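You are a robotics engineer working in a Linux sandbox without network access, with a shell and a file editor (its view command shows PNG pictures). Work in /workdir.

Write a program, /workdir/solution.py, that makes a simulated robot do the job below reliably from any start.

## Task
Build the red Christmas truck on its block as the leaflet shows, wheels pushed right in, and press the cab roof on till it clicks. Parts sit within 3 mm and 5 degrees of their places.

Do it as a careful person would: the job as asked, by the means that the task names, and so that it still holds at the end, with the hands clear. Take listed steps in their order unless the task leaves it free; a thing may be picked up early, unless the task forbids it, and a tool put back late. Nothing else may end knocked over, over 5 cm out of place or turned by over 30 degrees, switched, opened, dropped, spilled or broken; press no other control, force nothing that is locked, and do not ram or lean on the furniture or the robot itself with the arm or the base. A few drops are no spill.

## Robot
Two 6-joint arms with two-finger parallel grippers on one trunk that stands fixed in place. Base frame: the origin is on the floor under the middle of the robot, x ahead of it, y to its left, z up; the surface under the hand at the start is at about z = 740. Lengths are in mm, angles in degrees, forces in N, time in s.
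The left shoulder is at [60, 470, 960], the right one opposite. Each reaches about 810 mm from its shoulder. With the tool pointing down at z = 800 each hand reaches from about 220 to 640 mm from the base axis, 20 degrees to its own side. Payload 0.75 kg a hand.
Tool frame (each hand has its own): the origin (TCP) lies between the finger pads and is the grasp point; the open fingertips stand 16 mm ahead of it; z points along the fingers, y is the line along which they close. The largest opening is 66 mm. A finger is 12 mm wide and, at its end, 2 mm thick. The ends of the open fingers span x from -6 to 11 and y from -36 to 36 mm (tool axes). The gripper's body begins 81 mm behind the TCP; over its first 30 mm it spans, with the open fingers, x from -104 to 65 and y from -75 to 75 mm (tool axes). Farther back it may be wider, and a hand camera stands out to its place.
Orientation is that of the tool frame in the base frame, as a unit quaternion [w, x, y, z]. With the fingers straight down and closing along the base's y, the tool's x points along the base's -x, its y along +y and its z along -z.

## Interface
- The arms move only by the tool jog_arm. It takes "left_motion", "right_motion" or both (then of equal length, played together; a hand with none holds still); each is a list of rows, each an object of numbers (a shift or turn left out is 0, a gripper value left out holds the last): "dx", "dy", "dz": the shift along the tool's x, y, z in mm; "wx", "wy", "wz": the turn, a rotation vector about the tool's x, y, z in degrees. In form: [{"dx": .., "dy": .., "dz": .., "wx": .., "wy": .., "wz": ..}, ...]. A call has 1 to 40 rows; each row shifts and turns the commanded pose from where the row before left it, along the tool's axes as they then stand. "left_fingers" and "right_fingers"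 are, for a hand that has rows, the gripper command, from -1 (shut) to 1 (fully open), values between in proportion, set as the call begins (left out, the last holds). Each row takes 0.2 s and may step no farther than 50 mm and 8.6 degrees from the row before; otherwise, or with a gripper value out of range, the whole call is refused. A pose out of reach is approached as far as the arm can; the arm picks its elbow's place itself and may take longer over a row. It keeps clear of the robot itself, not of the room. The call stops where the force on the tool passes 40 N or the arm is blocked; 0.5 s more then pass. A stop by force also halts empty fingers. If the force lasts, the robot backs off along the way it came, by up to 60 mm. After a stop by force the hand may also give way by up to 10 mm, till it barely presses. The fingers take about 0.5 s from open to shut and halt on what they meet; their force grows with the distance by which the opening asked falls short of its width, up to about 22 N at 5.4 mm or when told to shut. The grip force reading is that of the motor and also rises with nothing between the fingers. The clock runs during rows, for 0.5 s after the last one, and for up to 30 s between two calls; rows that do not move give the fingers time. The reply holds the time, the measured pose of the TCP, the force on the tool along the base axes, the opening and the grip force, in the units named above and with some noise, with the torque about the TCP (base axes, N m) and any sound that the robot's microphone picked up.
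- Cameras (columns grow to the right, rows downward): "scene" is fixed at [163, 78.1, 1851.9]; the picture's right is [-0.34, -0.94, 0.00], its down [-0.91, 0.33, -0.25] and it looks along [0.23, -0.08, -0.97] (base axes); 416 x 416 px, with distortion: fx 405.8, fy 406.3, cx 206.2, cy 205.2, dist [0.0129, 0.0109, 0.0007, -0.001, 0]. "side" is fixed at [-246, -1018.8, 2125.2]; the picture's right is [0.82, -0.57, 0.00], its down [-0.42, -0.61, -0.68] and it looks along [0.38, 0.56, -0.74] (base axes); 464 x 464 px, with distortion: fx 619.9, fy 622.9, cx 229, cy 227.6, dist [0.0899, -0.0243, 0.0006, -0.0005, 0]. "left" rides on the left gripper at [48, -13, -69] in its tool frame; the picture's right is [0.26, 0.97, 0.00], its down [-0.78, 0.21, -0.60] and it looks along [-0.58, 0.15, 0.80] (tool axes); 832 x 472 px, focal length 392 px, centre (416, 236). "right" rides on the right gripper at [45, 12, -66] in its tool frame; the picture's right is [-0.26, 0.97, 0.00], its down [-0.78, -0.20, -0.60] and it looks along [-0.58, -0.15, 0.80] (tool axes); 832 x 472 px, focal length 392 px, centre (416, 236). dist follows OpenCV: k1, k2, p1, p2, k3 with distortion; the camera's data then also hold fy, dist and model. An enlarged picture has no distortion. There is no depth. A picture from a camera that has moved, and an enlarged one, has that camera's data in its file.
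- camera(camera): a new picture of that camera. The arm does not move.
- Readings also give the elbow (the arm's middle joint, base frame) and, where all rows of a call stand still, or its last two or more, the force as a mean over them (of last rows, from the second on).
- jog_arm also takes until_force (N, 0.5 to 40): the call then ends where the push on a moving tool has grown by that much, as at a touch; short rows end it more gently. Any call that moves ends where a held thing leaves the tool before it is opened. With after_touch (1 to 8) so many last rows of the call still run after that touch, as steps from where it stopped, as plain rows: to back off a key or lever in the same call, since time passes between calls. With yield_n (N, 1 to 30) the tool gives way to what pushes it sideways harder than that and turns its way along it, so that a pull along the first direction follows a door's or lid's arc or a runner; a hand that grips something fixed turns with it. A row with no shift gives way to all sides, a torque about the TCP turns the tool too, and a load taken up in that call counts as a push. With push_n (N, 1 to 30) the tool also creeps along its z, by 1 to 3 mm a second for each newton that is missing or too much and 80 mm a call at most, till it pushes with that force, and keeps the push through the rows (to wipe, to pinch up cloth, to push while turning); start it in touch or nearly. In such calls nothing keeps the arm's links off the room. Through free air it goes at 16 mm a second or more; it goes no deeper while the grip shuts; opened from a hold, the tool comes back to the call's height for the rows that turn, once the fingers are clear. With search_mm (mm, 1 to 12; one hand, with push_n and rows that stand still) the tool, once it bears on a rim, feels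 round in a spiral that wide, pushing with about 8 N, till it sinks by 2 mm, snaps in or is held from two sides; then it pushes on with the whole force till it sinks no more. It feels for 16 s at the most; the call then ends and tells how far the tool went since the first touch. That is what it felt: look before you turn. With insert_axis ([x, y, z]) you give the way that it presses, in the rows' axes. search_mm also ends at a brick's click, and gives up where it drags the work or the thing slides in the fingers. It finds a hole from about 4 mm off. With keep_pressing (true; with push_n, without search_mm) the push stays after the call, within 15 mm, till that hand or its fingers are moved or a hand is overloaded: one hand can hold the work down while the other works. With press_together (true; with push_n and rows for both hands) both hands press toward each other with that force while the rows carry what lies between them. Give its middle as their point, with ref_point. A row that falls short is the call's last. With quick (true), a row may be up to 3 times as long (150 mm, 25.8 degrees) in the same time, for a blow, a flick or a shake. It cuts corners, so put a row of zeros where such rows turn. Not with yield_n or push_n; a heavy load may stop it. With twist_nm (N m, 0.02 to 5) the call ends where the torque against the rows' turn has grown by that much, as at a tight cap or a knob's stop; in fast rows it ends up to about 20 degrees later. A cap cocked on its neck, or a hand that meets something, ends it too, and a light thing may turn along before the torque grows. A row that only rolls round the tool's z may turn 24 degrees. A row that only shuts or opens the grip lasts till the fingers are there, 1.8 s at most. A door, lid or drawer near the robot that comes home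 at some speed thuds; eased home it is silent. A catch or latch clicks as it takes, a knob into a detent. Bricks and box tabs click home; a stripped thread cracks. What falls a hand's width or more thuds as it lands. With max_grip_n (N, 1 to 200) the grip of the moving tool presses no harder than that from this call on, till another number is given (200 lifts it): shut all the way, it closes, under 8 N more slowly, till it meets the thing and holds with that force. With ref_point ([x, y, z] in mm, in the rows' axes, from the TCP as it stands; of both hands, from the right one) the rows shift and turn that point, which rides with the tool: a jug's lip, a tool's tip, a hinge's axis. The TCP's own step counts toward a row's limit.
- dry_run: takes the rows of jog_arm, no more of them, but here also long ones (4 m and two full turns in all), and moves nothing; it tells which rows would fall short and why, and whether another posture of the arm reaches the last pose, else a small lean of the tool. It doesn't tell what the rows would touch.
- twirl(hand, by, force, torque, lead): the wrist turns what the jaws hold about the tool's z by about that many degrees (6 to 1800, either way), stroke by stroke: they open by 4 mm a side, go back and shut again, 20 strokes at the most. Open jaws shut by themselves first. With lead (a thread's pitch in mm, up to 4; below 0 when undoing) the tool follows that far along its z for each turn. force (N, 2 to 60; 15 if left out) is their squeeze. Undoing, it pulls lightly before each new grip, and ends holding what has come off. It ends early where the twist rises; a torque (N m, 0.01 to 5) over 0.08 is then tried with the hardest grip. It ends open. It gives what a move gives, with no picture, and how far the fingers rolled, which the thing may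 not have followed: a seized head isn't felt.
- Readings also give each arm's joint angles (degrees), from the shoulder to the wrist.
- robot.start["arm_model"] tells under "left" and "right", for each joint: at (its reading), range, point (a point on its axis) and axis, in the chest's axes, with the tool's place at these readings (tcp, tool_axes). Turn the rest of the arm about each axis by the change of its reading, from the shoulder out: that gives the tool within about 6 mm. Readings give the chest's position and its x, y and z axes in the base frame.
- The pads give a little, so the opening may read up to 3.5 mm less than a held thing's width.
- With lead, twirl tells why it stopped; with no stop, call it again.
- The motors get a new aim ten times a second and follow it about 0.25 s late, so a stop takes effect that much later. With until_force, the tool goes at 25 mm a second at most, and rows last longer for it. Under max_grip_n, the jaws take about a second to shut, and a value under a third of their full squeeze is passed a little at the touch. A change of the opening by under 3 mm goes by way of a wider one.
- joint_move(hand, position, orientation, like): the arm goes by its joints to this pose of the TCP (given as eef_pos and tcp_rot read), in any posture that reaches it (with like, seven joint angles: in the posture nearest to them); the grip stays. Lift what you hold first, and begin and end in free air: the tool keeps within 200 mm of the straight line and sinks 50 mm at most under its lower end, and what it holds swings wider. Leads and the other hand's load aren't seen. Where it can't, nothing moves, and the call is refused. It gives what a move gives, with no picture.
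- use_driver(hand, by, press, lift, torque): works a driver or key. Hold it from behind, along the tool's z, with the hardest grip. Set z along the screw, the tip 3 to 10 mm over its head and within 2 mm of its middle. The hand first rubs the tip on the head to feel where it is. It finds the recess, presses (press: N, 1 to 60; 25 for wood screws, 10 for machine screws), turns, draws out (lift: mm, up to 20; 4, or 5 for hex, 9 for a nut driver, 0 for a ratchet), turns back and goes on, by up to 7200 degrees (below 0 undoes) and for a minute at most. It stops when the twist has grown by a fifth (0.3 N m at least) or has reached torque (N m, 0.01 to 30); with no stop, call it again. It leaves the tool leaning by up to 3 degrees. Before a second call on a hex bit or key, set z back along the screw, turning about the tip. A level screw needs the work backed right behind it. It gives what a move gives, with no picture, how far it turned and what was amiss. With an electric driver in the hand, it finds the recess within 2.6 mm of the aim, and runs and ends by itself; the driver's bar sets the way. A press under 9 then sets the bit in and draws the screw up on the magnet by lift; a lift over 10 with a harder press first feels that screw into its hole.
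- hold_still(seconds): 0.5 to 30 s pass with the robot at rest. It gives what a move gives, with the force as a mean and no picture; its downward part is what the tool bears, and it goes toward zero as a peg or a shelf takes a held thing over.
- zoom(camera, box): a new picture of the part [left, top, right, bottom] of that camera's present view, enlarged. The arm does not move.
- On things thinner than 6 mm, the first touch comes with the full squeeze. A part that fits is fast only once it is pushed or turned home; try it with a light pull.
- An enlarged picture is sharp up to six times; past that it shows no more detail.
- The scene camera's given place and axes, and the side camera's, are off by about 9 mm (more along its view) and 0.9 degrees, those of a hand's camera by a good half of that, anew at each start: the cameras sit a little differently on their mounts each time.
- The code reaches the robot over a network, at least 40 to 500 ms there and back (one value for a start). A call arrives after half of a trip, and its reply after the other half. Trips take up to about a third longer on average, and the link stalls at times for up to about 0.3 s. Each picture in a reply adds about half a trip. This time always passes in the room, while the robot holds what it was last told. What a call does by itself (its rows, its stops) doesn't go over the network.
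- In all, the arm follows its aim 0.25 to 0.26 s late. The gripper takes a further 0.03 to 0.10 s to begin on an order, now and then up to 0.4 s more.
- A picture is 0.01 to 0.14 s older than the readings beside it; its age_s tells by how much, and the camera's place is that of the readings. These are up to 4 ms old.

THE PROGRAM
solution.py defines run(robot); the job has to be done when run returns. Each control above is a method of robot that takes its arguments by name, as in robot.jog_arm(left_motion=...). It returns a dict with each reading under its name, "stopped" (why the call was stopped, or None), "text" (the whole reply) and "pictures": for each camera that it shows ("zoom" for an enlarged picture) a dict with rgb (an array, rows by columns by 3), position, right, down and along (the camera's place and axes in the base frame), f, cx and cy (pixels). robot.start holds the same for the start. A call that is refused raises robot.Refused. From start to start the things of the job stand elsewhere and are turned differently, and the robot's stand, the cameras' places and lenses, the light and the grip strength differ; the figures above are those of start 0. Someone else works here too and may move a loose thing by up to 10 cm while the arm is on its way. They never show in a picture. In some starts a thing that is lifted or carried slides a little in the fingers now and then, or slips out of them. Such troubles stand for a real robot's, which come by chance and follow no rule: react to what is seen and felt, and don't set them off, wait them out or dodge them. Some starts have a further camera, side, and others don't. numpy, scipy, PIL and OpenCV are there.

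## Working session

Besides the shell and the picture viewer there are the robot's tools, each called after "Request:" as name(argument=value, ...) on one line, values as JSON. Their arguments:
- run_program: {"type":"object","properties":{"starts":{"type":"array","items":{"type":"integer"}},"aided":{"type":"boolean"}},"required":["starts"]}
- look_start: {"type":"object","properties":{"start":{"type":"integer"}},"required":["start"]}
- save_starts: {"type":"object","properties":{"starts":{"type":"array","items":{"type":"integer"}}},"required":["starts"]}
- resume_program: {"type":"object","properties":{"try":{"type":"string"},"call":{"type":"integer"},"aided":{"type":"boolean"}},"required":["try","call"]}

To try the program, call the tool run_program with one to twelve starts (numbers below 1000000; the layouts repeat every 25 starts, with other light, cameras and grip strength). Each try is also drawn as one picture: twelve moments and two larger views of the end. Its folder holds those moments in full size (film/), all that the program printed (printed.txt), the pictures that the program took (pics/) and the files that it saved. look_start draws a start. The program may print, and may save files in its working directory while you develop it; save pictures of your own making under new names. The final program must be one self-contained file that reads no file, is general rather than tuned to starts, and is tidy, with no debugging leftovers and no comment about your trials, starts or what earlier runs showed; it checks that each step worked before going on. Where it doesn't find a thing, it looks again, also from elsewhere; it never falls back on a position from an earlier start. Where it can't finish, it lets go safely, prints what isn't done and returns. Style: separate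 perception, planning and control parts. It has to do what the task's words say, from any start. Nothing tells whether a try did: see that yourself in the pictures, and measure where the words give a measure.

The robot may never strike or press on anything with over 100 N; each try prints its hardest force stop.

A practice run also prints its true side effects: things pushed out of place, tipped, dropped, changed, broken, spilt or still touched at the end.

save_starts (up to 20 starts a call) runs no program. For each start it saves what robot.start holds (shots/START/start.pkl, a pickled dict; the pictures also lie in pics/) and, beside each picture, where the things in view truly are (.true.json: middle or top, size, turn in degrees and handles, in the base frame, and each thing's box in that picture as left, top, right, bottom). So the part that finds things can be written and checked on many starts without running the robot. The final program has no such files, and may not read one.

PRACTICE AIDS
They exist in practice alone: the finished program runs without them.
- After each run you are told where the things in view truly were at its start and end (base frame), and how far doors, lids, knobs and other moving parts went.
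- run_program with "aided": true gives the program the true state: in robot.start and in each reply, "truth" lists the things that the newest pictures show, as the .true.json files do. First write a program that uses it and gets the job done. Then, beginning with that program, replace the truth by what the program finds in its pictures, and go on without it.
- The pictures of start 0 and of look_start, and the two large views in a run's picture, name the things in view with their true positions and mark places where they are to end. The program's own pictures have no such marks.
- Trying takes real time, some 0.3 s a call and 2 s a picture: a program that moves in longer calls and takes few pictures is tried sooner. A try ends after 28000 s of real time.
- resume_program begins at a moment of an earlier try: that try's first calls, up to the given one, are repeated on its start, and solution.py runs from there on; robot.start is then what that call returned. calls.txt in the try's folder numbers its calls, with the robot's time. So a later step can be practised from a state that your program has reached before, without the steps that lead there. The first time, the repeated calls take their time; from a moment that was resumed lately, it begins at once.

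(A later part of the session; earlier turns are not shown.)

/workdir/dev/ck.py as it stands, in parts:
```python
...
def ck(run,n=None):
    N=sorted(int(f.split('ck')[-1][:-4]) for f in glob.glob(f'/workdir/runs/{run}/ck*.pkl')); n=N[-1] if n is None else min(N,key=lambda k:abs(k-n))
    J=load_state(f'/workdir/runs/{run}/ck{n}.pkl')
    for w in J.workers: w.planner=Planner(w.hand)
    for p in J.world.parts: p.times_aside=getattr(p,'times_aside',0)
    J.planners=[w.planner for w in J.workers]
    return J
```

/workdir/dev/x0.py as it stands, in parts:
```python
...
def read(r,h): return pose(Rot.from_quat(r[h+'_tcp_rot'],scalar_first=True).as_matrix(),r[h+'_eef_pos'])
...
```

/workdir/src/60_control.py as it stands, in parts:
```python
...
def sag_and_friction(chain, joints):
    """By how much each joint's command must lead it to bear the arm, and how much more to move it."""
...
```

```bash
cd /workdir && grep -n "def board_shape" -A22 src/25_kit.py; grep -n "def chassis_shape" -A22 src/25_kit.py; head -8 runs/029_start63/log.txt | cut -c1-900; grep "==" runs/029_start63/log.txt; python - <<'E'
import cv2,numpy as np
ims=[]
for s in (4,7,8,13,19,9):
    im=cv2.imread(f'shots/{s}/pics/000_scene.png'); im=cv2.resize(im,None,fx=1.6,fy=1.6,interpolation=cv2.INTER_CUBIC)[60:480,60:660]; cv2.putText(im,str(s),(10,30),0,1,(0,255,255),2); ims.append(im)
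cv2.imwrite('/tmp/a.png',np.vstack([np.hstack(ims[:3]),np.hstack(ims[3:])]))
E
ls runs/029_start63 | head
```

```text
7:def board_shape():
8-    solids = [box((0, 0, -4.25), (349.6, 609.6, 8.5), BOARD), box((0, 0, 8), (200, 60, 16), SHADE)]
9-    for side in (1, -1):
10-        solids += [box((x, side * 135, 3), (6.7, 19.7, 6), WOOD) for x in (-155, -115, -75, -35)]
11-        solids += [box((130, side * 265, 4.45), (39.6, 39.6, 8.9), WOOD),
12-                   box((100, side * 195, 8.95), (107.6, 19.6, 17.9), WOOD),
13-                   box((-5, side * 47, 10.9), (39.6, 7.8, 21.8), WOOD)]
14-        solids += [spot((x, side * 195, 17.9), Z, 4.1, SHADE) for x in (58, 142)]
15-    solids += [box((x, 0, 10.9), (7.8, 39.6, 21.8), WOOD) for x in (-143.5, 137.5)]
16-    for x, y in ((-25, 245), (45, 260)):
17-        solids += [box((x, y, 5.95), (21.7, 67.6, 11.9), WOOD),
18-                   patch((x, y, 11.9), Z, (8, 58.2, 0), SHADE)]
19-    return Shape(solids)
20-
21-
22-def peg(foot, radius, height, axis=Z):
23-    return lathe(foot, axis, [(0, radius), (height - 1, radius), (height, radius - 1)], WOOD, sides=16)
24-
25-
26-def chassis_shape():
27-    solids = [box((0, 0, -9.9), (263.8, 84, 19.8), SLATE),
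28-              box((-135, 0, -11.5), (5.6, 83.8, 12.5), WHITE, bevel=1.2),
29-              patch((-122, 0, 0), Z, (7, 47.1, 0)), patch((122, 0, 0), Z, (7, 55, 0))]
26:def chassis_shape():
27-    solids = [box((0, 0, -9.9), (263.8, 84, 19.8), SLATE),
28-              box((-135, 0, -11.5), (5.6, 83.8, 12.5), WHITE, bevel=1.2),
29-              patch((-122, 0, 0), Z, (7, 47.1, 0)), patch((122, 0, 0), Z, (7, 55, 0))]
30-    solids += [peg((x, 0, 0), 3.95, 12.1) for x in (-100, -64)]
31-    solids += [spot((x, 0, 0), Z, 11.7, TYRE) for x in (46, 98)]
32-    for side in (1, -1):
33-        solids += [peg((-17, side * 22, 0), 3.95, 12.1)]
34-        solids += [peg((x, side * 35, 0), 2.95, 12.1) for x in (30, 114)]
35-        solids += [spot((x, side * 42, -9), side * Y, 4.2) for x in (-82, 72)]
36-    return Shape(solids)
37-
38-
39-def wheel_shape():
40-    return Shape([lathe((0, 0, 0), -Y, [(0, 21), (2, 23), (12, 23), (14, 21)], TYRE, sides=32),
41-                  peg((0, 0, 0), 3.9, 22, Y),
42-                  spot((0, -14, 0), -Y, 15, WHITE, 0.3), spot((0, -14, 0), -Y, 8.3, RED, 0.8)])
43-
44-
45-def fender(near, far):
46-    a = np.linspace(-66.7, 66.7, 11) * RAD
47-    return [Solid([(r * np.sin(b), y, r * np.cos(b) - 10) for b in pair for y in (near, far)
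48-                   for r in (28, 34)], RED) for pair in zip(a, a[1:])]
  10.0 SURVEY L1 19s base[8 5 5.] stake rail 0.56 d[ 2 0 23.] t162/0 y4; MISS stake rail [ 145 -178 19.] t100; FALSE stake rail [ 162 -131 58.] 0.47
  10.0  L2 get_ready b0.00 t0.0 c0.00/1.3 
  10.0  L3 get_ready b0.76 t0.1 c0.79/0.5 
  10.0 CK 16
  10.0 == front left wheel 0.5s wheel [-166. 94. 23.] cost 4 l w46 tilt20 gaze18 skew0 spare17 at[ 0. -7. -3.] short2/0
  48.2  L4 view b0.78 t0.0 c0.77/0.4 True 0.77/0.4 [-0. 0.1 0. 0. 0. 0. ]
  61.1  L5 pick b0.77 t0.2 c0.00/0.4 True 0.77/1.1 [ 0.4 0.2 -1. 0.4 0.2 -0.5]
  64.8  L6 pick b0.77 t0.3 c0.00/0.4 True 0.76/1.1 [-0.2 -0. 0.8 0.2 -0.1 0.2]
  10.0 == front left wheel 0.5s wheel [-166. 94. 23.] cost 4 l w46 tilt20 gaze18 skew0 spare17 at[ 0. -7. -3.] short2/0
 145.3 == rear left wheel 2.9s wheel [-35. 92. 22.] cost 46 l w46 tilt25 gaze55 skew15 spare20 at[ -1. -10. -3.]
 192.1 == rear left wheel 3.4s wheel [10. 80. 17.] cost 89 l w46 tilt30 gaze66 skew15 spare22 at[ 0. -6. 0.]
 220.9 == rear left wheel 3.7s wheel [ 9. 81. 18.] cost 88 l w46 tilt30 gaze66 skew15 spare22 at[ 0. -6. 0.]
 240.4 == rear left wheel 3.6s bed side [ 76. 131. 16.] cost 38 l w14 tilt11 gaze48 skew5 spare3 at[50. 0. 26.]
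 259.1 == rear left wheel 2.3s wheel [-9. 86. 23.] cost 43 l w46 tilt25 gaze28 skew15 spare17 at[ -1. -10. -3.]
 299.2 == rear left wheel 2.2s wheel [-10. 87. 23.] cost 49 l w46 tilt25 gaze55 skew15 spare20 at[ 0. -6. 0.]
 341.9 == rear left wheel 1.5s wheel [-132. 85. 22.] cost 29 l w46 tilt48 gaze73 skew45 spare5 at[-2. -7. -2.] short7/0
 657.5 == rear left wheel 2.9s wheel [-136. 90. 23.] cost 42 l w46 tilt41 gaze74 skew30 spare1 at[-1. -7. -2.] short2/0
 675.7 == rear left wheel 3.1s bed side [ 76. 132. 18.] cost 8 l w14 tilt35 gaze9 skew0 spare8 at[50. 0. 26.]
 689.6 == rear left wheel 3.0s wheel [-135. 89. 22.] cost 36 l w46 tilt48 gaze73 skew45 spare4 at[-2. -7. -2.] short7/0
 714.3 == rear left wheel 3.8s wheel [ -7. -153. 23.] cost 46 r w46 tilt15 gaze35 skew15 spare17 at[-1. -8. -3.]
 768.7 == rear left wheel 2.7s wheel [-128. 89. 22.] cost 38 l w46 tilt41 gaze74 skew30 spare1 at[-1. -7. -2.] short2/0
1082.3 == rear left wheel 2.7s wheel [-139. 89. 23.] cost 34 l w46 tilt48 gaze73 skew45 spare4 at[-2. -7. -2.] short7/0
1097.6 == rear left wheel 2.5s wheel [-147. 88. 23.] cost 46 l w46 tilt41 gaze74 skew30 spare1 at[-1. -7. -2.] short5/0
L001_survey.jpg
L002_get_ready.jpg
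L003_get_ready.jpg
L004_view.jpg
L005_pick.jpg
L006_pick.jpg
L007_watch.jpg
L008_watch.jpg
L009_watch.jpg
L010_watch.jpg
```

View /workdir/runs/029_start63/L003_survey.jpg

```text
The path /workdir/runs/029_start63/L003_survey.jpg does not exist. Please provide a valid path.
```

View /tmp/a.png

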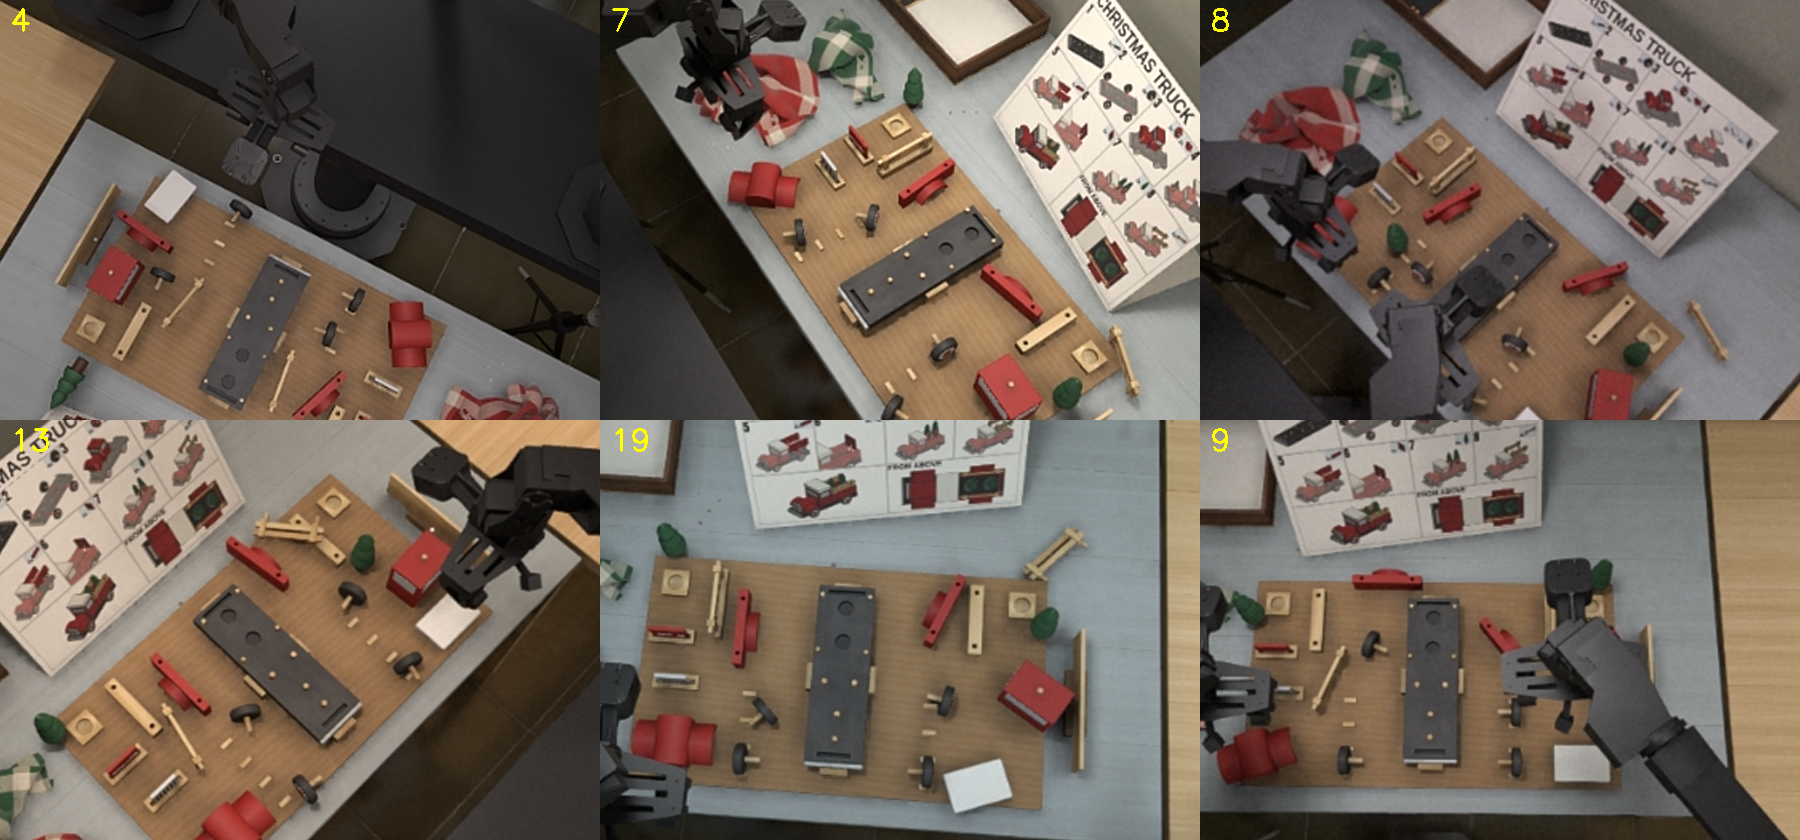

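View /workdir/runs/029_start63/L001_survey.jpg

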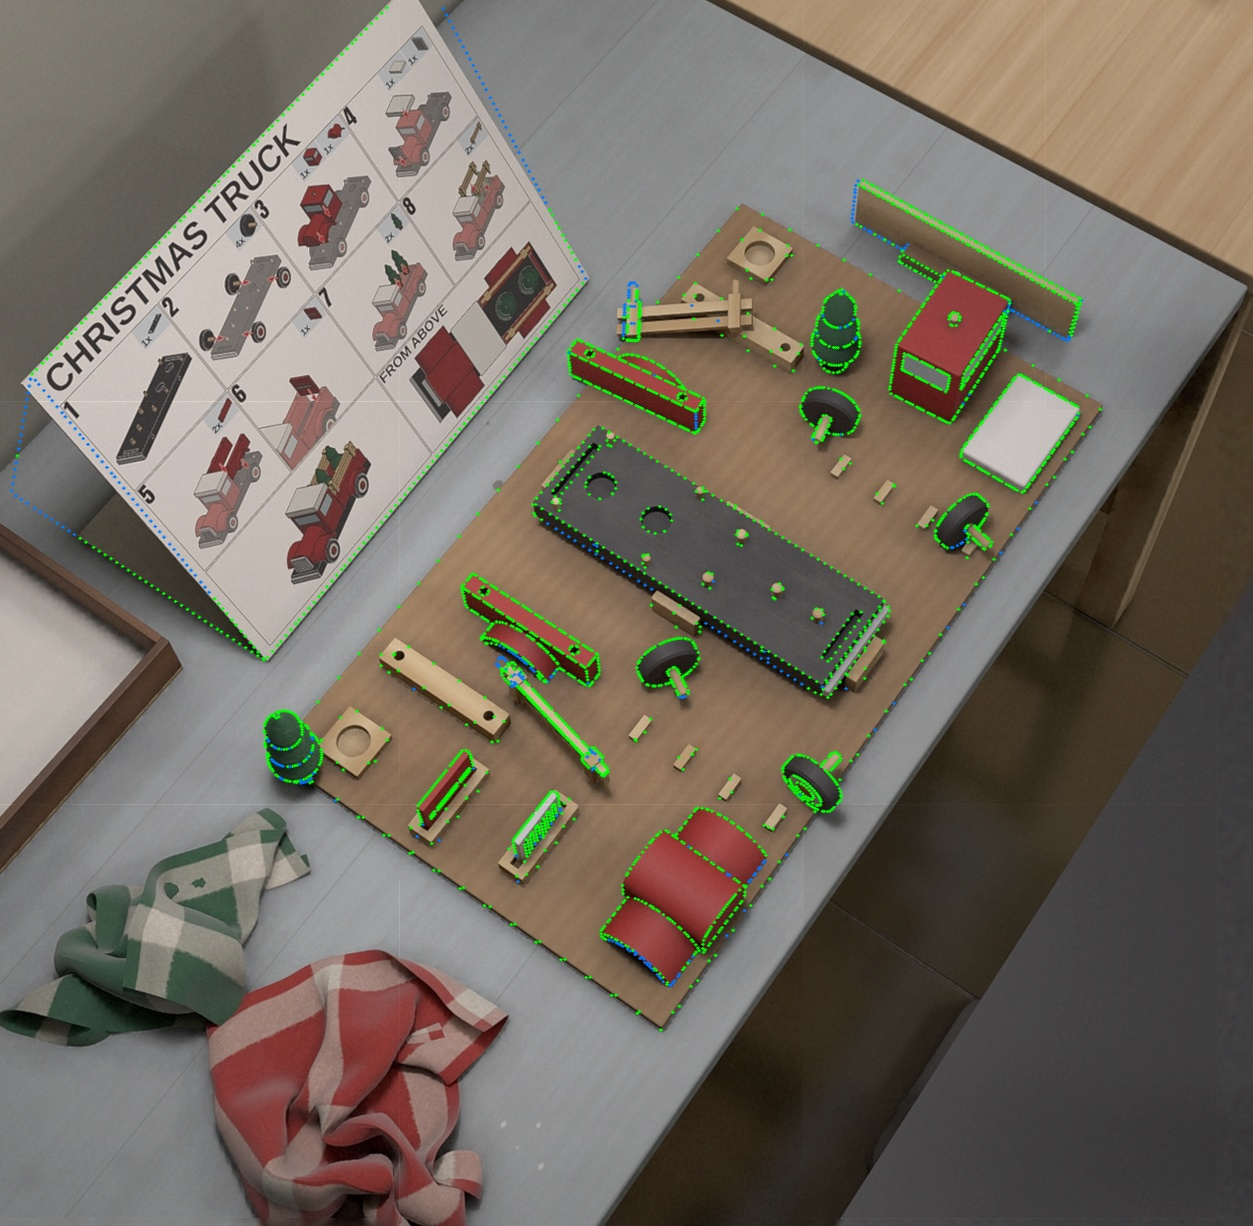

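```bash
cd /workdir && sed -n 18,75p runs/029_start63/log.txt | cut -c1-220; grep -h "== .*wheel" runs/02[79]*/log.txt | grep -v "^$" | awk '{print $3,$4,$5}' | sort | uniq -c; for r in runs/029_* runs/027_*; do echo $r; grep "== rear.*wheel" $r/log.txt | head -4 | cut -c1-150; done
```

```text
 103.5  L10 watch b0.75 t0.1 c0.70/0.4 True 0.45/1.7 [-0.1 -0. -0. -0.1 -0.1 0.1]
 103.5  misfit fit front left wheel [0.2 0.6 0.3]
 120.6  L11 view b0.72 t0.9 c0.61/0.4 True 0.66/1.6 [-0.1 -1.2 -0.4 0.4 0.5 -1.1]
 120.6  misfit check front left wheel [1.2 0.4 1.2]
 120.6 PRESS front left wheel
 125.1  OFF 12.490641666952845 [-45.2 56.7 64.8 -27.9 37.2 59.6] [-45.1 55.8 64.2 -27.4 37.6 58.9] [0.1, 1.0, 5.5]
 128.4  L12 _touch b0.53 t0.7 c0.60/0.4 
 133.9  creep False [ 7.9 15.2 -3.4]
 145.3  L13 view b0.72 t0.3 c0.64/0.4 True 0.67/1.7 [ 0.3 -0. -0.4 0.6 -0.3 -0.2]
 145.3  misfit check front left wheel [0.4 0.5 0.6]
 145.3 CK 58
 145.3 == rear left wheel 2.9s wheel [-35. 92. 22.] cost 46 l w46 tilt25 gaze55 skew15 spare20 at[ -1. -10. -3.]
 152.9  L14 pick b0.69 t0.4 c0.69/0.4 False 0.12/1.4 [ 0. -0. 0. 0. 0. -0.]
 152.9 MISHAP the wheel is no longer where it was
 155.1 CK 61
 161.7 BENCH [ 0.3 -0.1 0. ] [ 0. 0. -0.1] [ 0.3 -0.1 0. ]
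 161.7 SURVEY L15 8s lost ['stake rail? [ 161. -131. 58.] up[ 0.8 0.1 -0.5] 0.47'] new ['wheel? [10. 79. 17.] up[0. 1. 0.] 0.77', 'stake rail? [ 162. -131. 58.] up[ 0.8 0. -0.5] 0.47'] lacks []
 185.1  L16 inspect b0.70 t0.6 c0.75/0.4 
 192.1  L17 inspect b0.64 t0.8 c0.71/0.4 
 192.1 INSPECT L19 3s wheel [10. 80. 18.] up[-0. 1. 0.] 0.67 -> wheel [10. 80. 17.] up[-0. 1. -0.] 0.71
 192.1 == rear left wheel 3.4s wheel [10. 80. 17.] cost 89 l w46 tilt30 gaze66 skew15 spare22 at[ 0. -6. 0.]
 207.5  L20 pick b0.52 t0.4 c0.67/0.4 True 0.67/0.8 [-0.3 0.5 0.7 -0.2 0.3 -0.1]
 211.7  L21 pick b0.48 t0.3 c0.63/0.4 True 0.66/0.8 [-0.2 -0.3 0.1 0.2 0.2 0.3]
 219.5 MISHAP the fingers met something on the way to the wheel
 220.9 CK 85
 220.9 == rear left wheel 3.7s wheel [ 9. 81. 18.] cost 88 l w46 tilt30 gaze66 skew15 spare22 at[ 0. -6. 0.]
 227.1  L22 pick b0.54 t0.6 c0.65/0.5 True 0.70/1.4 [-0.2 0.2 0.1 -0.1 -0.1 0. ]
 231.3  L23 pick b0.49 t0.5 c0.65/0.4 True 0.65/1.1 [-0. -0.3 -0. 0.2 -0.6 0.1]
 238.8 MISHAP the fingers met something on the way to the wheel
 240.4 CK 92
 240.4 == rear left wheel 3.6s bed side [ 76. 131. 16.] cost 38 l w14 tilt11 gaze48 skew5 spare3 at[50. 0. 26.]
 250.1  L24 pick b0.67 t0.3 c0.67/0.5 False 0.29/1.2 [-0. -0. 0. 0. 0. -0.]
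 250.1 MISHAP the bed side is no longer where it was
 252.6 CK 95
 259.1 BENCH [-0. -0. 0.] [ 0. 0. -0.] [ 0.2 -0.1 0. ]
 259.1 SURVEY L25 9s lost ['stake rail? [ 162. -132. 58.] up[ 0.8 0.1 -0.6] 0.47', 'wheel [ 7. 79. 18.] up[0. 1. 0.] 0.00'] new ['bed side [ 76. 129. 17.] up[0. 0. 1.] 0.77', 'wheel [-9. 86. 23.] up[-0. 0. 1.] 0.70', 'st
 259.1 == rear left wheel 2.3s wheel [-9. 86. 23.] cost 43 l w46 tilt25 gaze28 skew15 spare17 at[ -1. -10. -3.]
 288.7  L26 pick b0.71 t0.6 c0.63/0.4 True 0.75/1.1 [ 0.5 0.7 -0.3 -0.3 0.2 -0.3]
 292.0  L27 pick b0.62 t0.7 c0.63/0.4 True 0.71/1.0 [ 0.2 0.1 0.4 0.1 0.6 -0.4]
 297.7 MISHAP the fingers met something on the way to the wheel
 299.2 CK 115
 299.2 == rear left wheel 2.2s wheel [-10. 87. 23.] cost 49 l w46 tilt25 gaze55 skew15 spare20 at[ 0. -6. 0.]
 309.8  L28 pick b0.71 t0.5 c0.62/0.4 True 0.75/1.4 [ 0. -0.3 -0.2 -0.3 -0. -0. ]
 313.1  L29 pick b0.67 t0.2 c0.67/0.4 True 0.72/1.0 [ 0.1 0.1 0.1 -0.1 -0. -0. ]
 323.1  grip 42.9 [0.9 1.9 0.5]
 325.8  L30 watch b0.71 t0.4 c0.75/0.4 True 0.70/1.3 [-1.5 1. 0.2 -0.4 -1.6 -0.5]
 332.3  L31 watch b0.75 t0.5 c0.64/0.4 True 0.73/1.1 [ 0.1 0. -0. 0. -0.9 -0. ]
 337.5  creep True [ 0.4 -1.6 1.4]
 341.9  L32 put_down b0.71 t0.2 c0.78/0.4 True 0.75/1.2 [ 0.9 -0. -1.6 -0.5 -0.3 0. ]
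 341.9 CK 132
 341.9 == rear left wheel 1.5s wheel [-132. 85. 22.] cost 29 l w46 tilt48 gaze73 skew45 spare5 at[-2. -7. -2.] short7/0
 352.8  L33 pick b0.65 t0.3 c0.69/0.4 True 0.75/1.1 [ 0.1 0.5 -0.1 0.3 -0.4 -0.2]
 356.3  L34 pick b0.65 t0.3 c0.64/0.4 True 0.67/0.9 [-0.2 -0.1 0.4 0. -0.4 -0.1]
 363.9  grip 41.5 [-0.1 0. 0.9]
 366.4  L35 watch b0.56 t0.4 c0.64/0.4 True 0.76/1.1 [ 1.4 -0. -0. 0.1 0.8 -0.6]
 372.5  L36 watch b0.77 t0.3 c0.00/0.4 True 0.76/0.9 [ 0. -0.1 0. -0.2 0.2 -0. ]
 379.9  creep True [-0.1 0.6 2.3]
 379.9  L37 watch b0.79 t0.4 c0.75/0.4 True 0.75/0.8 [ 0.1 -0.1 -0. -0.1 0.3 -0.1]
     13 front left wheel
     13 front right wheel
     32 rear left wheel
     17 rear right wheel
runs/029_start50
 160.1 == rear left wheel 0.4s bed side [ 56. 118. 17.] cost 1 l w14 tilt20 gaze18 skew0 spare32 at[ 0. 0. 30.]
 205.2 == rear left wheel 0.1s wheel [-135. 124. 23.] cost 7 l w46 tilt25 gaze16 skew15 spare16 at[-1. -7. -3.] short2/0
 373.0 == rear right wheel 0.1s wheel [ -23. -133. 20.] cost 4 r w46 tilt10 gaze27 skew0 spare21 at[ 0. -8. -3.] short2/0
runs/029_start63
 145.3 == rear left wheel 2.9s wheel [-35. 92. 22.] cost 46 l w46 tilt25 gaze55 skew15 spare20 at[ -1. -10. -3.]
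 192.1 == rear left wheel 3.4s wheel [10. 80. 17.] cost 89 l w46 tilt30 gaze66 skew15 spare22 at[ 0. -6. 0.]
 220.9 == rear left wheel 3.7s wheel [ 9. 81. 18.] cost 88 l w46 tilt30 gaze66 skew15 spare22 at[ 0. -6. 0.]
 240.4 == rear left wheel 3.6s bed side [ 76. 131. 16.] cost 38 l w14 tilt11 gaze48 skew5 spare3 at[50. 0. 26.]
runs/029_start68
  90.5 == rear left wheel 0.1s wheel [11. 96. 22.] cost 4 l w46 tilt10 gaze27 skew0 spare20 at[ 0. -8. -3.] short2/0
 216.5 == rear right wheel 0.4s bed side [ 35. -120. 17.] cost 0 r w14 tilt5 gaze41 skew0 spare27 at[ 0. 0. 30.]
 244.2 == rear right wheel 0.1s wheel [-122. -167. 23.] cost 6 r w46 tilt25 gaze17 skew15 spare18 at[ 1. -7. -3.] short2/0
runs/029_start77
  97.9 == rear left wheel 0.5s bed side [64. 98. 16.] cost 1 l w14 tilt15 gaze23 skew0 spare21 at[ 0. 0. 30.]
 129.2 == rear left wheel 0.1s wheel [-135. 125. 23.] cost 5 l w46 tilt25 gaze17 skew15 spare21 at[-1. -7. -3.] short2/0
 258.7 == rear right wheel 0.4s bed side [ 42. -107. 17.] cost 5 r w14 tilt10 gaze27 skew0 spare11 at[ 0. 0. 30.]
 296.3 == rear right wheel 0.1s wheel [-135. -124. 23.] cost 9 r w46 tilt25 gaze16 skew15 spare8 at[ 1. -7. -3.] short5/0
runs/029_start95
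 112.2 == rear left wheel 0.1s wheel [-34. 92. 23.] cost 5 l w46 tilt18 gaze26 skew15 spare20 at[-1. -8. -3.] short2/0
 277.8 == rear right wheel 0.1s wheel [-135. -124. 23.] cost 9 r w46 tilt36 gaze26 skew30 spare14 at[ 1. -7. -2.] short2/0
runs/029_start97
 105.7 == rear left wheel 0.1s wheel [-135. 124. 23.] cost 4 l w46 tilt20 gaze17 skew0 spare24 at[ 0. -7. -3.] short2/0
 280.9 == rear right wheel 0.1s wheel [-166. -173. 22.] cost 8 r w46 tilt33 gaze9 skew15 spare18 at[ 1. -7. -3.] short5/0
runs/027_start54
 142.9 == rear left wheel 0.5s stake rail [39. 81. 27.] cost 9 l w12 tilt45 gaze13 skew0 spare7 at[42. 0. 25.]
 152.5 == rear left wheel 0.5s stake rail [53. 81. 22.] cost 11 l w12 tilt40 gaze6 skew5 spare9 at[42. 0. 25.]
 194.7 == rear left wheel 0.1s wheel [-135. 124. 23.] cost 9 l w46 tilt36 gaze26 skew30 spare13 at[-1. -7. -2.] short2/0
 363.7 == rear right wheel 0.1s wheel [-179. -130. 14.] cost 8 r w46 tilt36 gaze26 skew30 spare15 at[ 1. -7. -2.] short2/0
runs/027_start56
  96.3 == rear left wheel 0.5s bed side [133. 85. 17.] cost 19 l w14 tilt45 gaze81 skew5 spare6 at[-38. 0. 26.]
 127.1 == rear left wheel 0.1s wheel [-135. 125. 23.] cost 6 l w46 tilt25 gaze16 skew15 spare14 at[-1. -7. -3.] short2/0
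 272.6 == rear right wheel 0.1s wheel [-135. -124. 22.] cost 12 r w46 tilt18 gaze26 skew15 spare13 at[ 1. -8. -3.] short2/0
runs/027_start57
 171.9 == rear left wheel 0.1s wheel [-24. 129. 22.] cost 10 l w46 tilt18 gaze25 skew15 spare11 at[-1. -8. -3.] short2/0
 322.7 == rear right wheel 0.4s bed side [ 99. -115. 17.] cost 15 r w14 tilt21 gaze16 skew5 spare20 at[ 0. 0. 30.]
 368.1 == rear right wheel 0.1s wheel [-170. -179. 23.] cost 13 r w46 tilt41 gaze74 skew30 spare9 at[ 1. -7. -2.] short2/0
runs/027_start66
 122.3 == rear left wheel 0.1s wheel [-135. 124. 23.] cost 8 l w46 tilt10 gaze27 skew0 spare10 at[ 0. -8. -3.] short2/0
 280.9 == rear right wheel 3.6s wheel [-203. -84. 9.] cost 30 r w46 tilt50 gaze17 skew0 spare26 at[ 0. -6. 0.]
 319.3 == rear right wheel 0.1s wheel [ -95. -192. 22.] cost 6 r w46 tilt10 gaze27 skew0 spare15 at[ 0. -8. -3.] short2/0
runs/027_start70
 115.3 == rear left wheel 4.4s wheel [-135. -124. 23.] cost 4 r w46 tilt0 gaze37 skew0 spare22 at[ 0. -8. -3.]
 160.6 == rear left wheel 2.9s wheel [ -55. -124. 23.] cost 10 r w46 tilt0 gaze37 skew0 spare21 at[ 0. -8. -3.]
 196.6 == rear left wheel 0.8s wheel [-130. -88. 23.] cost 5 l w46 tilt20 gaze18 skew0 spare14 at[ 0. -7. -3.] short2/0
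 378.6 == rear right wheel 5.0s wheel [-136. 95. 14.] cost 40 l w46 tilt50 gaze85 skew0 spare31 at[ 0. -6. 0.]
runs/027_start72
 105.9 == rear left wheel 0.1s wheel [-135. 124. 23.] cost 4 l w46 tilt20 gaze18 skew0 spare24 at[ 0. -7. -3.] short2/0
 245.2 == rear right wheel 0.1s wheel [-166. -173. 22.] cost 10 r w46 tilt33 gaze9 skew15 spare18 at[ 1. -7. -3.] short5/0
```

```bash
cd /workdir && cat dev/fr.py dev/ck.py dev/ed.py; python dev/fr.py '029*'
```

```text
# friction per run: (cmd - q - sag) for free moves, by sense
exec(open('/workdir/dev/ck.py').read()); np.set_printoptions(precision=2)
for d in sorted(sum((glob.glob(f'/workdir/runs/{a}') for a in sys.argv[1:]),[])):
    run=d.split('/')[-1]; J=ck(run); R=_pk.load(open(d+'/rec.pkl','rb'))
    for w in J.workers:
        h=w.hand; A=[]
        for r in R:
            if r['k']=='jog' and r['side']==h.side and r['cmd'] is not None and r['tag'][-2] in('travel','line'):
                sag,fr=sag_and_friction(h.chain,r['q']); c=r['cmd']; s=np.sign(c[-2]-c[-1]); A.append((s,(c[-2]-r['q']-sag),fr,r['q']-r['want']))
        A=np.array(A); o=[]
        for j in range(3):
            up,dn=A[A[:,0,j]>0],A[A[:,0,j]<0]
            o.append(f"j{j} {np.median(dn[:,1,j]):.2f}/{np.median(up[:,1,j]):.2f} m{A[:,2,j].mean():.2f} e{np.median(dn[:,3,j]):.2f}~{dn[:,3,j].std():.2f}")
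        print(run[4:],h.side[0],*o,w.arm.extra_lead[:,1])
# exec this, then J=ck('025_start27', n or None for last)
import os,sys,glob
os.makedirs('/tmp/ck_start0',exist_ok=True); os.chdir('/tmp/ck_start0')
exec(compile(''.join(open(f).read() for f in sorted(glob.glob('/workdir/src/*.py')))+'\n'+open('/workdir/dev/hook.py').read(),'all.py','exec'))
def ck(run,n=None):
    N=sorted(int(f.split('ck')[-1][:-4]) for f in glob.glob(f'/workdir/runs/{run}/ck*.pkl')); n=N[-1] if n is None else min(N,key=lambda k:abs(k-n))
    J=load_state(f'/workdir/runs/{run}/ck{n}.pkl')
    for w in J.workers: w.planner=Planner(w.hand)
    for p in J.world.parts: p.times_aside=getattr(p,'times_aside',0)
    J.planners=[w.planner for w in J.workers]
    return J
import glob
def ed(n,*pairs):
    f=glob.glob(f'/workdir/src/{n}_*.py')[0] if isinstance(n,int) else n; s=open(f).read()
    for a,b in zip(pairs[::2],pairs[1::2]):
        if isinstance(a,tuple):
            assert s.count(a[0])==1,(f,a[0],s.count(a[0])); i=s.index(a[0]); j=s.index(a[1],i+1) if a[1] else len(s); s=s[:i]+b+s[j:]
        else:
            assert s.count(a)==1,(f,a,s.count(a)); s=s.replace(a,b)
    open(f,'w').write(s)
start50 l j0 -0.07/0.07 m0.10 e-0.03~0.10 j1 -0.79/0.89 m0.77 e0.07~0.19 j2 -0.27/0.27 m0.24 e0.04~0.30 [0.08 0.  ]
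start50 r j0 -0.08/0.06 m0.10 e0.00~0.13 j1 -0.80/0.87 m0.76 e0.09~0.23 j2 -0.22/0.36 m0.24 e0.09~0.37 [ 0.04 -0.24]
start63 l j0 -0.12/0.15 m0.10 e-0.14~0.24 j1 -0.64/0.94 m0.85 e0.11~0.29 j2 -0.22/0.40 m0.24 e0.18~0.36 [0.6 0.6]
start63 r j0 -0.10/0.08 m0.10 e0.00~0.21 j1 -0.58/1.08 m0.74 e0.04~0.27 j2 -0.22/0.00 m0.24 e0.00~0.33 [-0.01 -0.02]
start68 l j0 -0.06/0.10 m0.10 e-0.02~0.08 j1 -0.75/0.83 m0.75 e-0.05~0.12 j2 -0.38/0.34 m0.24 e0.07~0.16 [-0.06 -0.08]
start68 r j0 -0.08/0.09 m0.10 e-0.01~0.07 j1 -0.82/0.86 m0.78 e0.08~0.13 j2 -0.21/0.27 m0.24 e0.06~0.22 [-0.04 -0.23]
start77 l j0 -0.08/0.10 m0.10 e0.01~0.09 j1 -0.68/0.79 m0.72 e0.02~0.23 j2 -0.25/0.23 m0.24 e-0.03~0.20 [0.14 0.03]
start77 r j0 -0.05/0.03 m0.10 e-0.00~0.08 j1 -0.78/0.87 m0.78 e0.01~0.16 j2 -0.25/0.32 m0.24 e-0.05~0.26 [-0.02 -0.05]
start95 l j0 -0.07/0.11 m0.10 e0.01~0.10 j1 -0.76/0.80 m0.74 e0.11~0.21 j2 -0.19/0.19 m0.24 e0.13~0.34 [ 0.09 -0.11]
start95 r j0 -0.05/0.04 m0.10 e-0.05~0.09 j1 -0.76/0.82 m0.77 e-0.03~0.24 j2 -0.14/0.22 m0.24 e-0.02~0.33 [-0.08 -0.12]
start97 l j0 -0.13/0.11 m0.10 e-0.01~0.09 j1 -0.74/0.82 m0.75 e0.01~0.12 j2 -0.24/0.32 m0.24 e-0.02~0.22 [-0.01 -0.01]
start97 r j0 -0.07/0.05 m0.10 e-0.00~0.09 j1 -0.77/0.84 m0.77 e0.02~0.22 j2 -0.19/0.29 m0.24 e-0.03~0.39 [ 0.12 -0.07]
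```

```bash
cd /workdir && cat > /tmp/t.py <<'E'
exec(open('/workdir/dev/ck.py').read()); np.set_printoptions(precision=2)
J=ck('029_start63',58); R=_pk.load(open('/workdir/runs/029_start63/rec.pkl','rb')); h=J.workers[0].hand
for r in R:
    if r['k']=='jog' and r['side']=='left' and r['cmd'] is not None and (r['t']<135 or 195<r['t']<222 or 370<r['t']<402):
        sag,fr=sag_and_friction(h.chain,r['q']); c=r['cmd']
        print(f"{r['t']:6.1f}",r['tag'][-2][:6],r['tag'][-3][:6],'q',r['q'][1:3].round(),'dq',(r['q']-r['q0'])[1:3].round(1),'lead',(c[-2]-r['want']-sag)[1:3],'load',(c[-2]-r['q']-sag)[1:3],'fr',fr[1:3],'err',(r['q']-r['want'])[1:3],'z',r['T'][2,3].round())
E
python /tmp/t.py
```

```text
   4.0 travel _trave q [ 3. 99.] dq [-9.7 22.2] lead [-0.48  0.24] load [-0.75  0.41] fr [0.49 0.24] err [ 0.27 -0.17] z 250.0
  48.2 travel _trave q [54. 46.] dq [ 51.  -53.5] lead [ 0.87 -0.24] load [ 1.22 -0.01] fr [0.87 0.24] err [-0.35 -0.23] z 168.0
  61.1 travel _trave q [44. 83.] dq [-10.3  36.8] lead [0.76 0.24] load [0.6  0.51] fr [0.75 0.24] err [ 0.15 -0.27] z 73.0
  64.8 line pick q [48. 83.] dq [ 3.8 -0.2] lead [ 0.77 -0.24] load [ 0.86 -0.44] fr [0.77 0.24] err [-0.09  0.2 ] z 47.0
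  68.3 line pick q [50. 81.] dq [ 2.6 -1.6] lead [ 0.82 -0.33] load [ 0.96 -0.23] fr [0.78 0.24] err [-0.14 -0.1 ] z 32.0
  70.4 line pick q [51. 81.] dq [0.1 0.2] lead [0.82 0.21] load [0.84 0.14] fr [0.78 0.24] err [-0.02  0.07] z 31.0
  77.2 line pick q [47. 81.] dq [-3.4 -0.4] lead [-0.79 -0.35] load [-1.06 -0.08] fr [0.77 0.24] err [ 0.28 -0.27] z 60.0
  81.7 travel _trave q [60. 59.] dq [ 12.3 -21.5] lead [0.89 0.2 ] load [0.86 0.83] fr [0.86 0.24] err [ 0.02 -0.63] z 47.0
  84.8 line fit q [59. 60.] dq [-0.2  0.6] lead [-0.88  0.2 ] load [-0.7   0.21] fr [0.85 0.24] err [-0.18 -0.02] z 46.0
  86.9 creep fit q [60. 59.] dq [ 1.1 -1. ] lead [ 0.91 -0.34] load [ 0.97 -0.28] fr [0.86 0.24] err [-0.06 -0.06] z 40.0
  89.2 creep fit q [61. 58.] dq [ 0.9 -0.4] lead [ 0.91 -0.35] load [ 1.1  -0.84] fr [0.86 0.24] err [-0.19  0.5 ] z 34.0
  92.8 land fit q [62. 58.] dq [ 0.4 -0.9] lead [ 0.92 -0.34] load [ 0.93 -0.31] fr [0.86 0.24] err [-0.01 -0.04] z 34.0
  95.9 creep _slide q [63. 56.] dq [ 0.9 -1.7] lead [ 0.93 -0.33] load [ 0.95 -0.38] fr [0.87 0.24] err [-0.02  0.05] z 34.0
  99.7 creep _slide q [64. 53.] dq [ 1.5 -3.1] lead [ 0.94 -0.33] load [ 0.84 -0.07] fr [0.88 0.24] err [ 0.1  -0.26] z 34.0
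 103.5 creep _slide q [66. 49.] dq [ 1.7 -3.3] lead [ 0.95 -0.33] load [0.65 0.25] fr [0.89 0.24] err [ 0.3  -0.58] z 34.0
 107.0 push fit q [66. 50.] dq [-0.1  0.2] lead [-0.84 -0.33] load [-0.92 -0.83] fr [0.89 0.24] err [0.09 0.5 ] z 34.0
 108.7 relax push q [66. 50.] dq [ 0. -0.] lead [ 0.06 -0.06] load [ 0.03 -0.01] fr [0.89 0.24] err [ 0.03 -0.04] z 33.0
 113.1 line let_go q [61. 51.] dq [-5.1  1.3] lead [-0.78  0.22] load [-0.69 -0.18] fr [0.87 0.24] err [-0.09  0.4 ] z 76.0
 120.6 travel _trave q [51. 52.] dq [-9.6  1.4] lead [-0.74  0.22] load [-0.56 -0.19] fr [0.84 0.24] err [-0.19  0.41] z 149.0
 125.1 travel _trave q [56. 64.] dq [ 4.8 11.8] lead [0.92 0.23] load [1.77 0.83] fr [0.85 0.24] err [-0.85 -0.6 ] z 69.0
 128.4 travel _trave q [57. 64.] dq [0.8 0.3] lead [0.92 0.22] load [0.96 0.57] fr [0.85 0.24] err [-0.04 -0.35] z 59.0
 131.8 line _touch q [59. 63.] dq [ 2.7 -1.7] lead [ 0.93 -0.31] load [ 0.81 -0.23] fr [0.86 0.24] err [ 0.12 -0.09] z 41.0
 133.9 creep _touch q [60. 62.] dq [ 0.7 -1.2] lead [ 0.88 -0.27] load [ 0.68 -0.37] fr [0.86 0.24] err [0.19 0.1 ] z 39.0
 207.5 travel _trave q [70. 36.] dq [ 18.6 -43. ] lead [0.94 0.24] load [ 1.57 -0.44] fr [0.92 0.24] err [-0.64  0.68] z 68.0
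 211.7 line pick q [75. 32.] dq [ 4.4 -3.4] lead [ 0.95 -0.27] load [ 0.9  -0.09] fr [0.93 0.24] err [ 0.04 -0.18] z 39.0
 216.4 line pick q [77. 30.] dq [ 2.4 -2.1] lead [ 0.93 -0.19] load [0.88 0.86] fr [0.93 0.24] err [ 0.05 -1.05] z 26.0
 219.5 line pick q [76. 31.] dq [-0.6  1.3] lead [-0.86  0.26] load [-0.27  0.05] fr [0.93 0.24] err [-0.6   0.21] z 26.0
 372.5 travel _trave q [71. 47.] dq [ 13.1 -11.9] lead [ 0.95 -0.19] load [0.78 0.09] fr [0.92 0.24] err [ 0.17 -0.28] z 45.0
 375.7 line fit q [71. 47.] dq [-0.   0.1] lead [-0.89  0.25] load [-0.99  0.34] fr [0.92 0.24] err [ 0.11 -0.09] z 45.0
 377.8 creep fit q [72. 46.] dq [ 0.8 -0.9] lead [ 0.94 -0.18] load [ 1.14 -0.5 ] fr [0.93 0.24] err [-0.21  0.32] z 41.0
 379.9 creep fit q [73. 44.] dq [ 1.  -1.5] lead [ 0.94 -0.18] load [ 1.34 -0.45] fr [0.93 0.24] err [-0.4   0.26] z 37.0
 383.9 land fit q [73. 44.] dq [ 0.3 -0.6] lead [ 0.94 -0.18] load [1.05 0.05] fr [0.93 0.24] err [-0.1  -0.23] z 37.0
 386.8 land fit q [73. 44.] dq [-0.   0.1] lead [ 0.99 -0.08] load [1.1  0.07] fr [0.93 0.24] err [-0.11 -0.14] z 38.0
 389.9 land fit q [73. 44.] dq [-0.1  0.2] lead [ 1.04 -0.01] load [ 1.28 -0.03] fr [0.93 0.24] err [-0.24  0.01] z 38.0
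 392.2 land fit q [73. 44.] dq [-0.1 -0. ] lead [0.74 0.05] load [1.06 0.08] fr [0.93 0.24] err [-0.32 -0.03] z 37.0
 394.6 land fit q [73. 44.] dq [ 0.  -0.3] lead [0.74 0.05] load [1.01 0.34] fr [0.93 0.24] err [-0.27 -0.29] z 37.0
 398.1 creep _slide q [74. 41.] dq [ 1.4 -2.9] lead [ 1.15 -0.02] load [1.21 0.78] fr [0.94 0.24] err [-0.06 -0.8 ] z 37.0
 401.1 creep _slide q [74. 40.] dq [ 0.1 -0.2] lead [ 1.15 -0.02] load [1.55 0.02] fr [0.94 0.24] err [-0.4  -0.04] z 37.0
```

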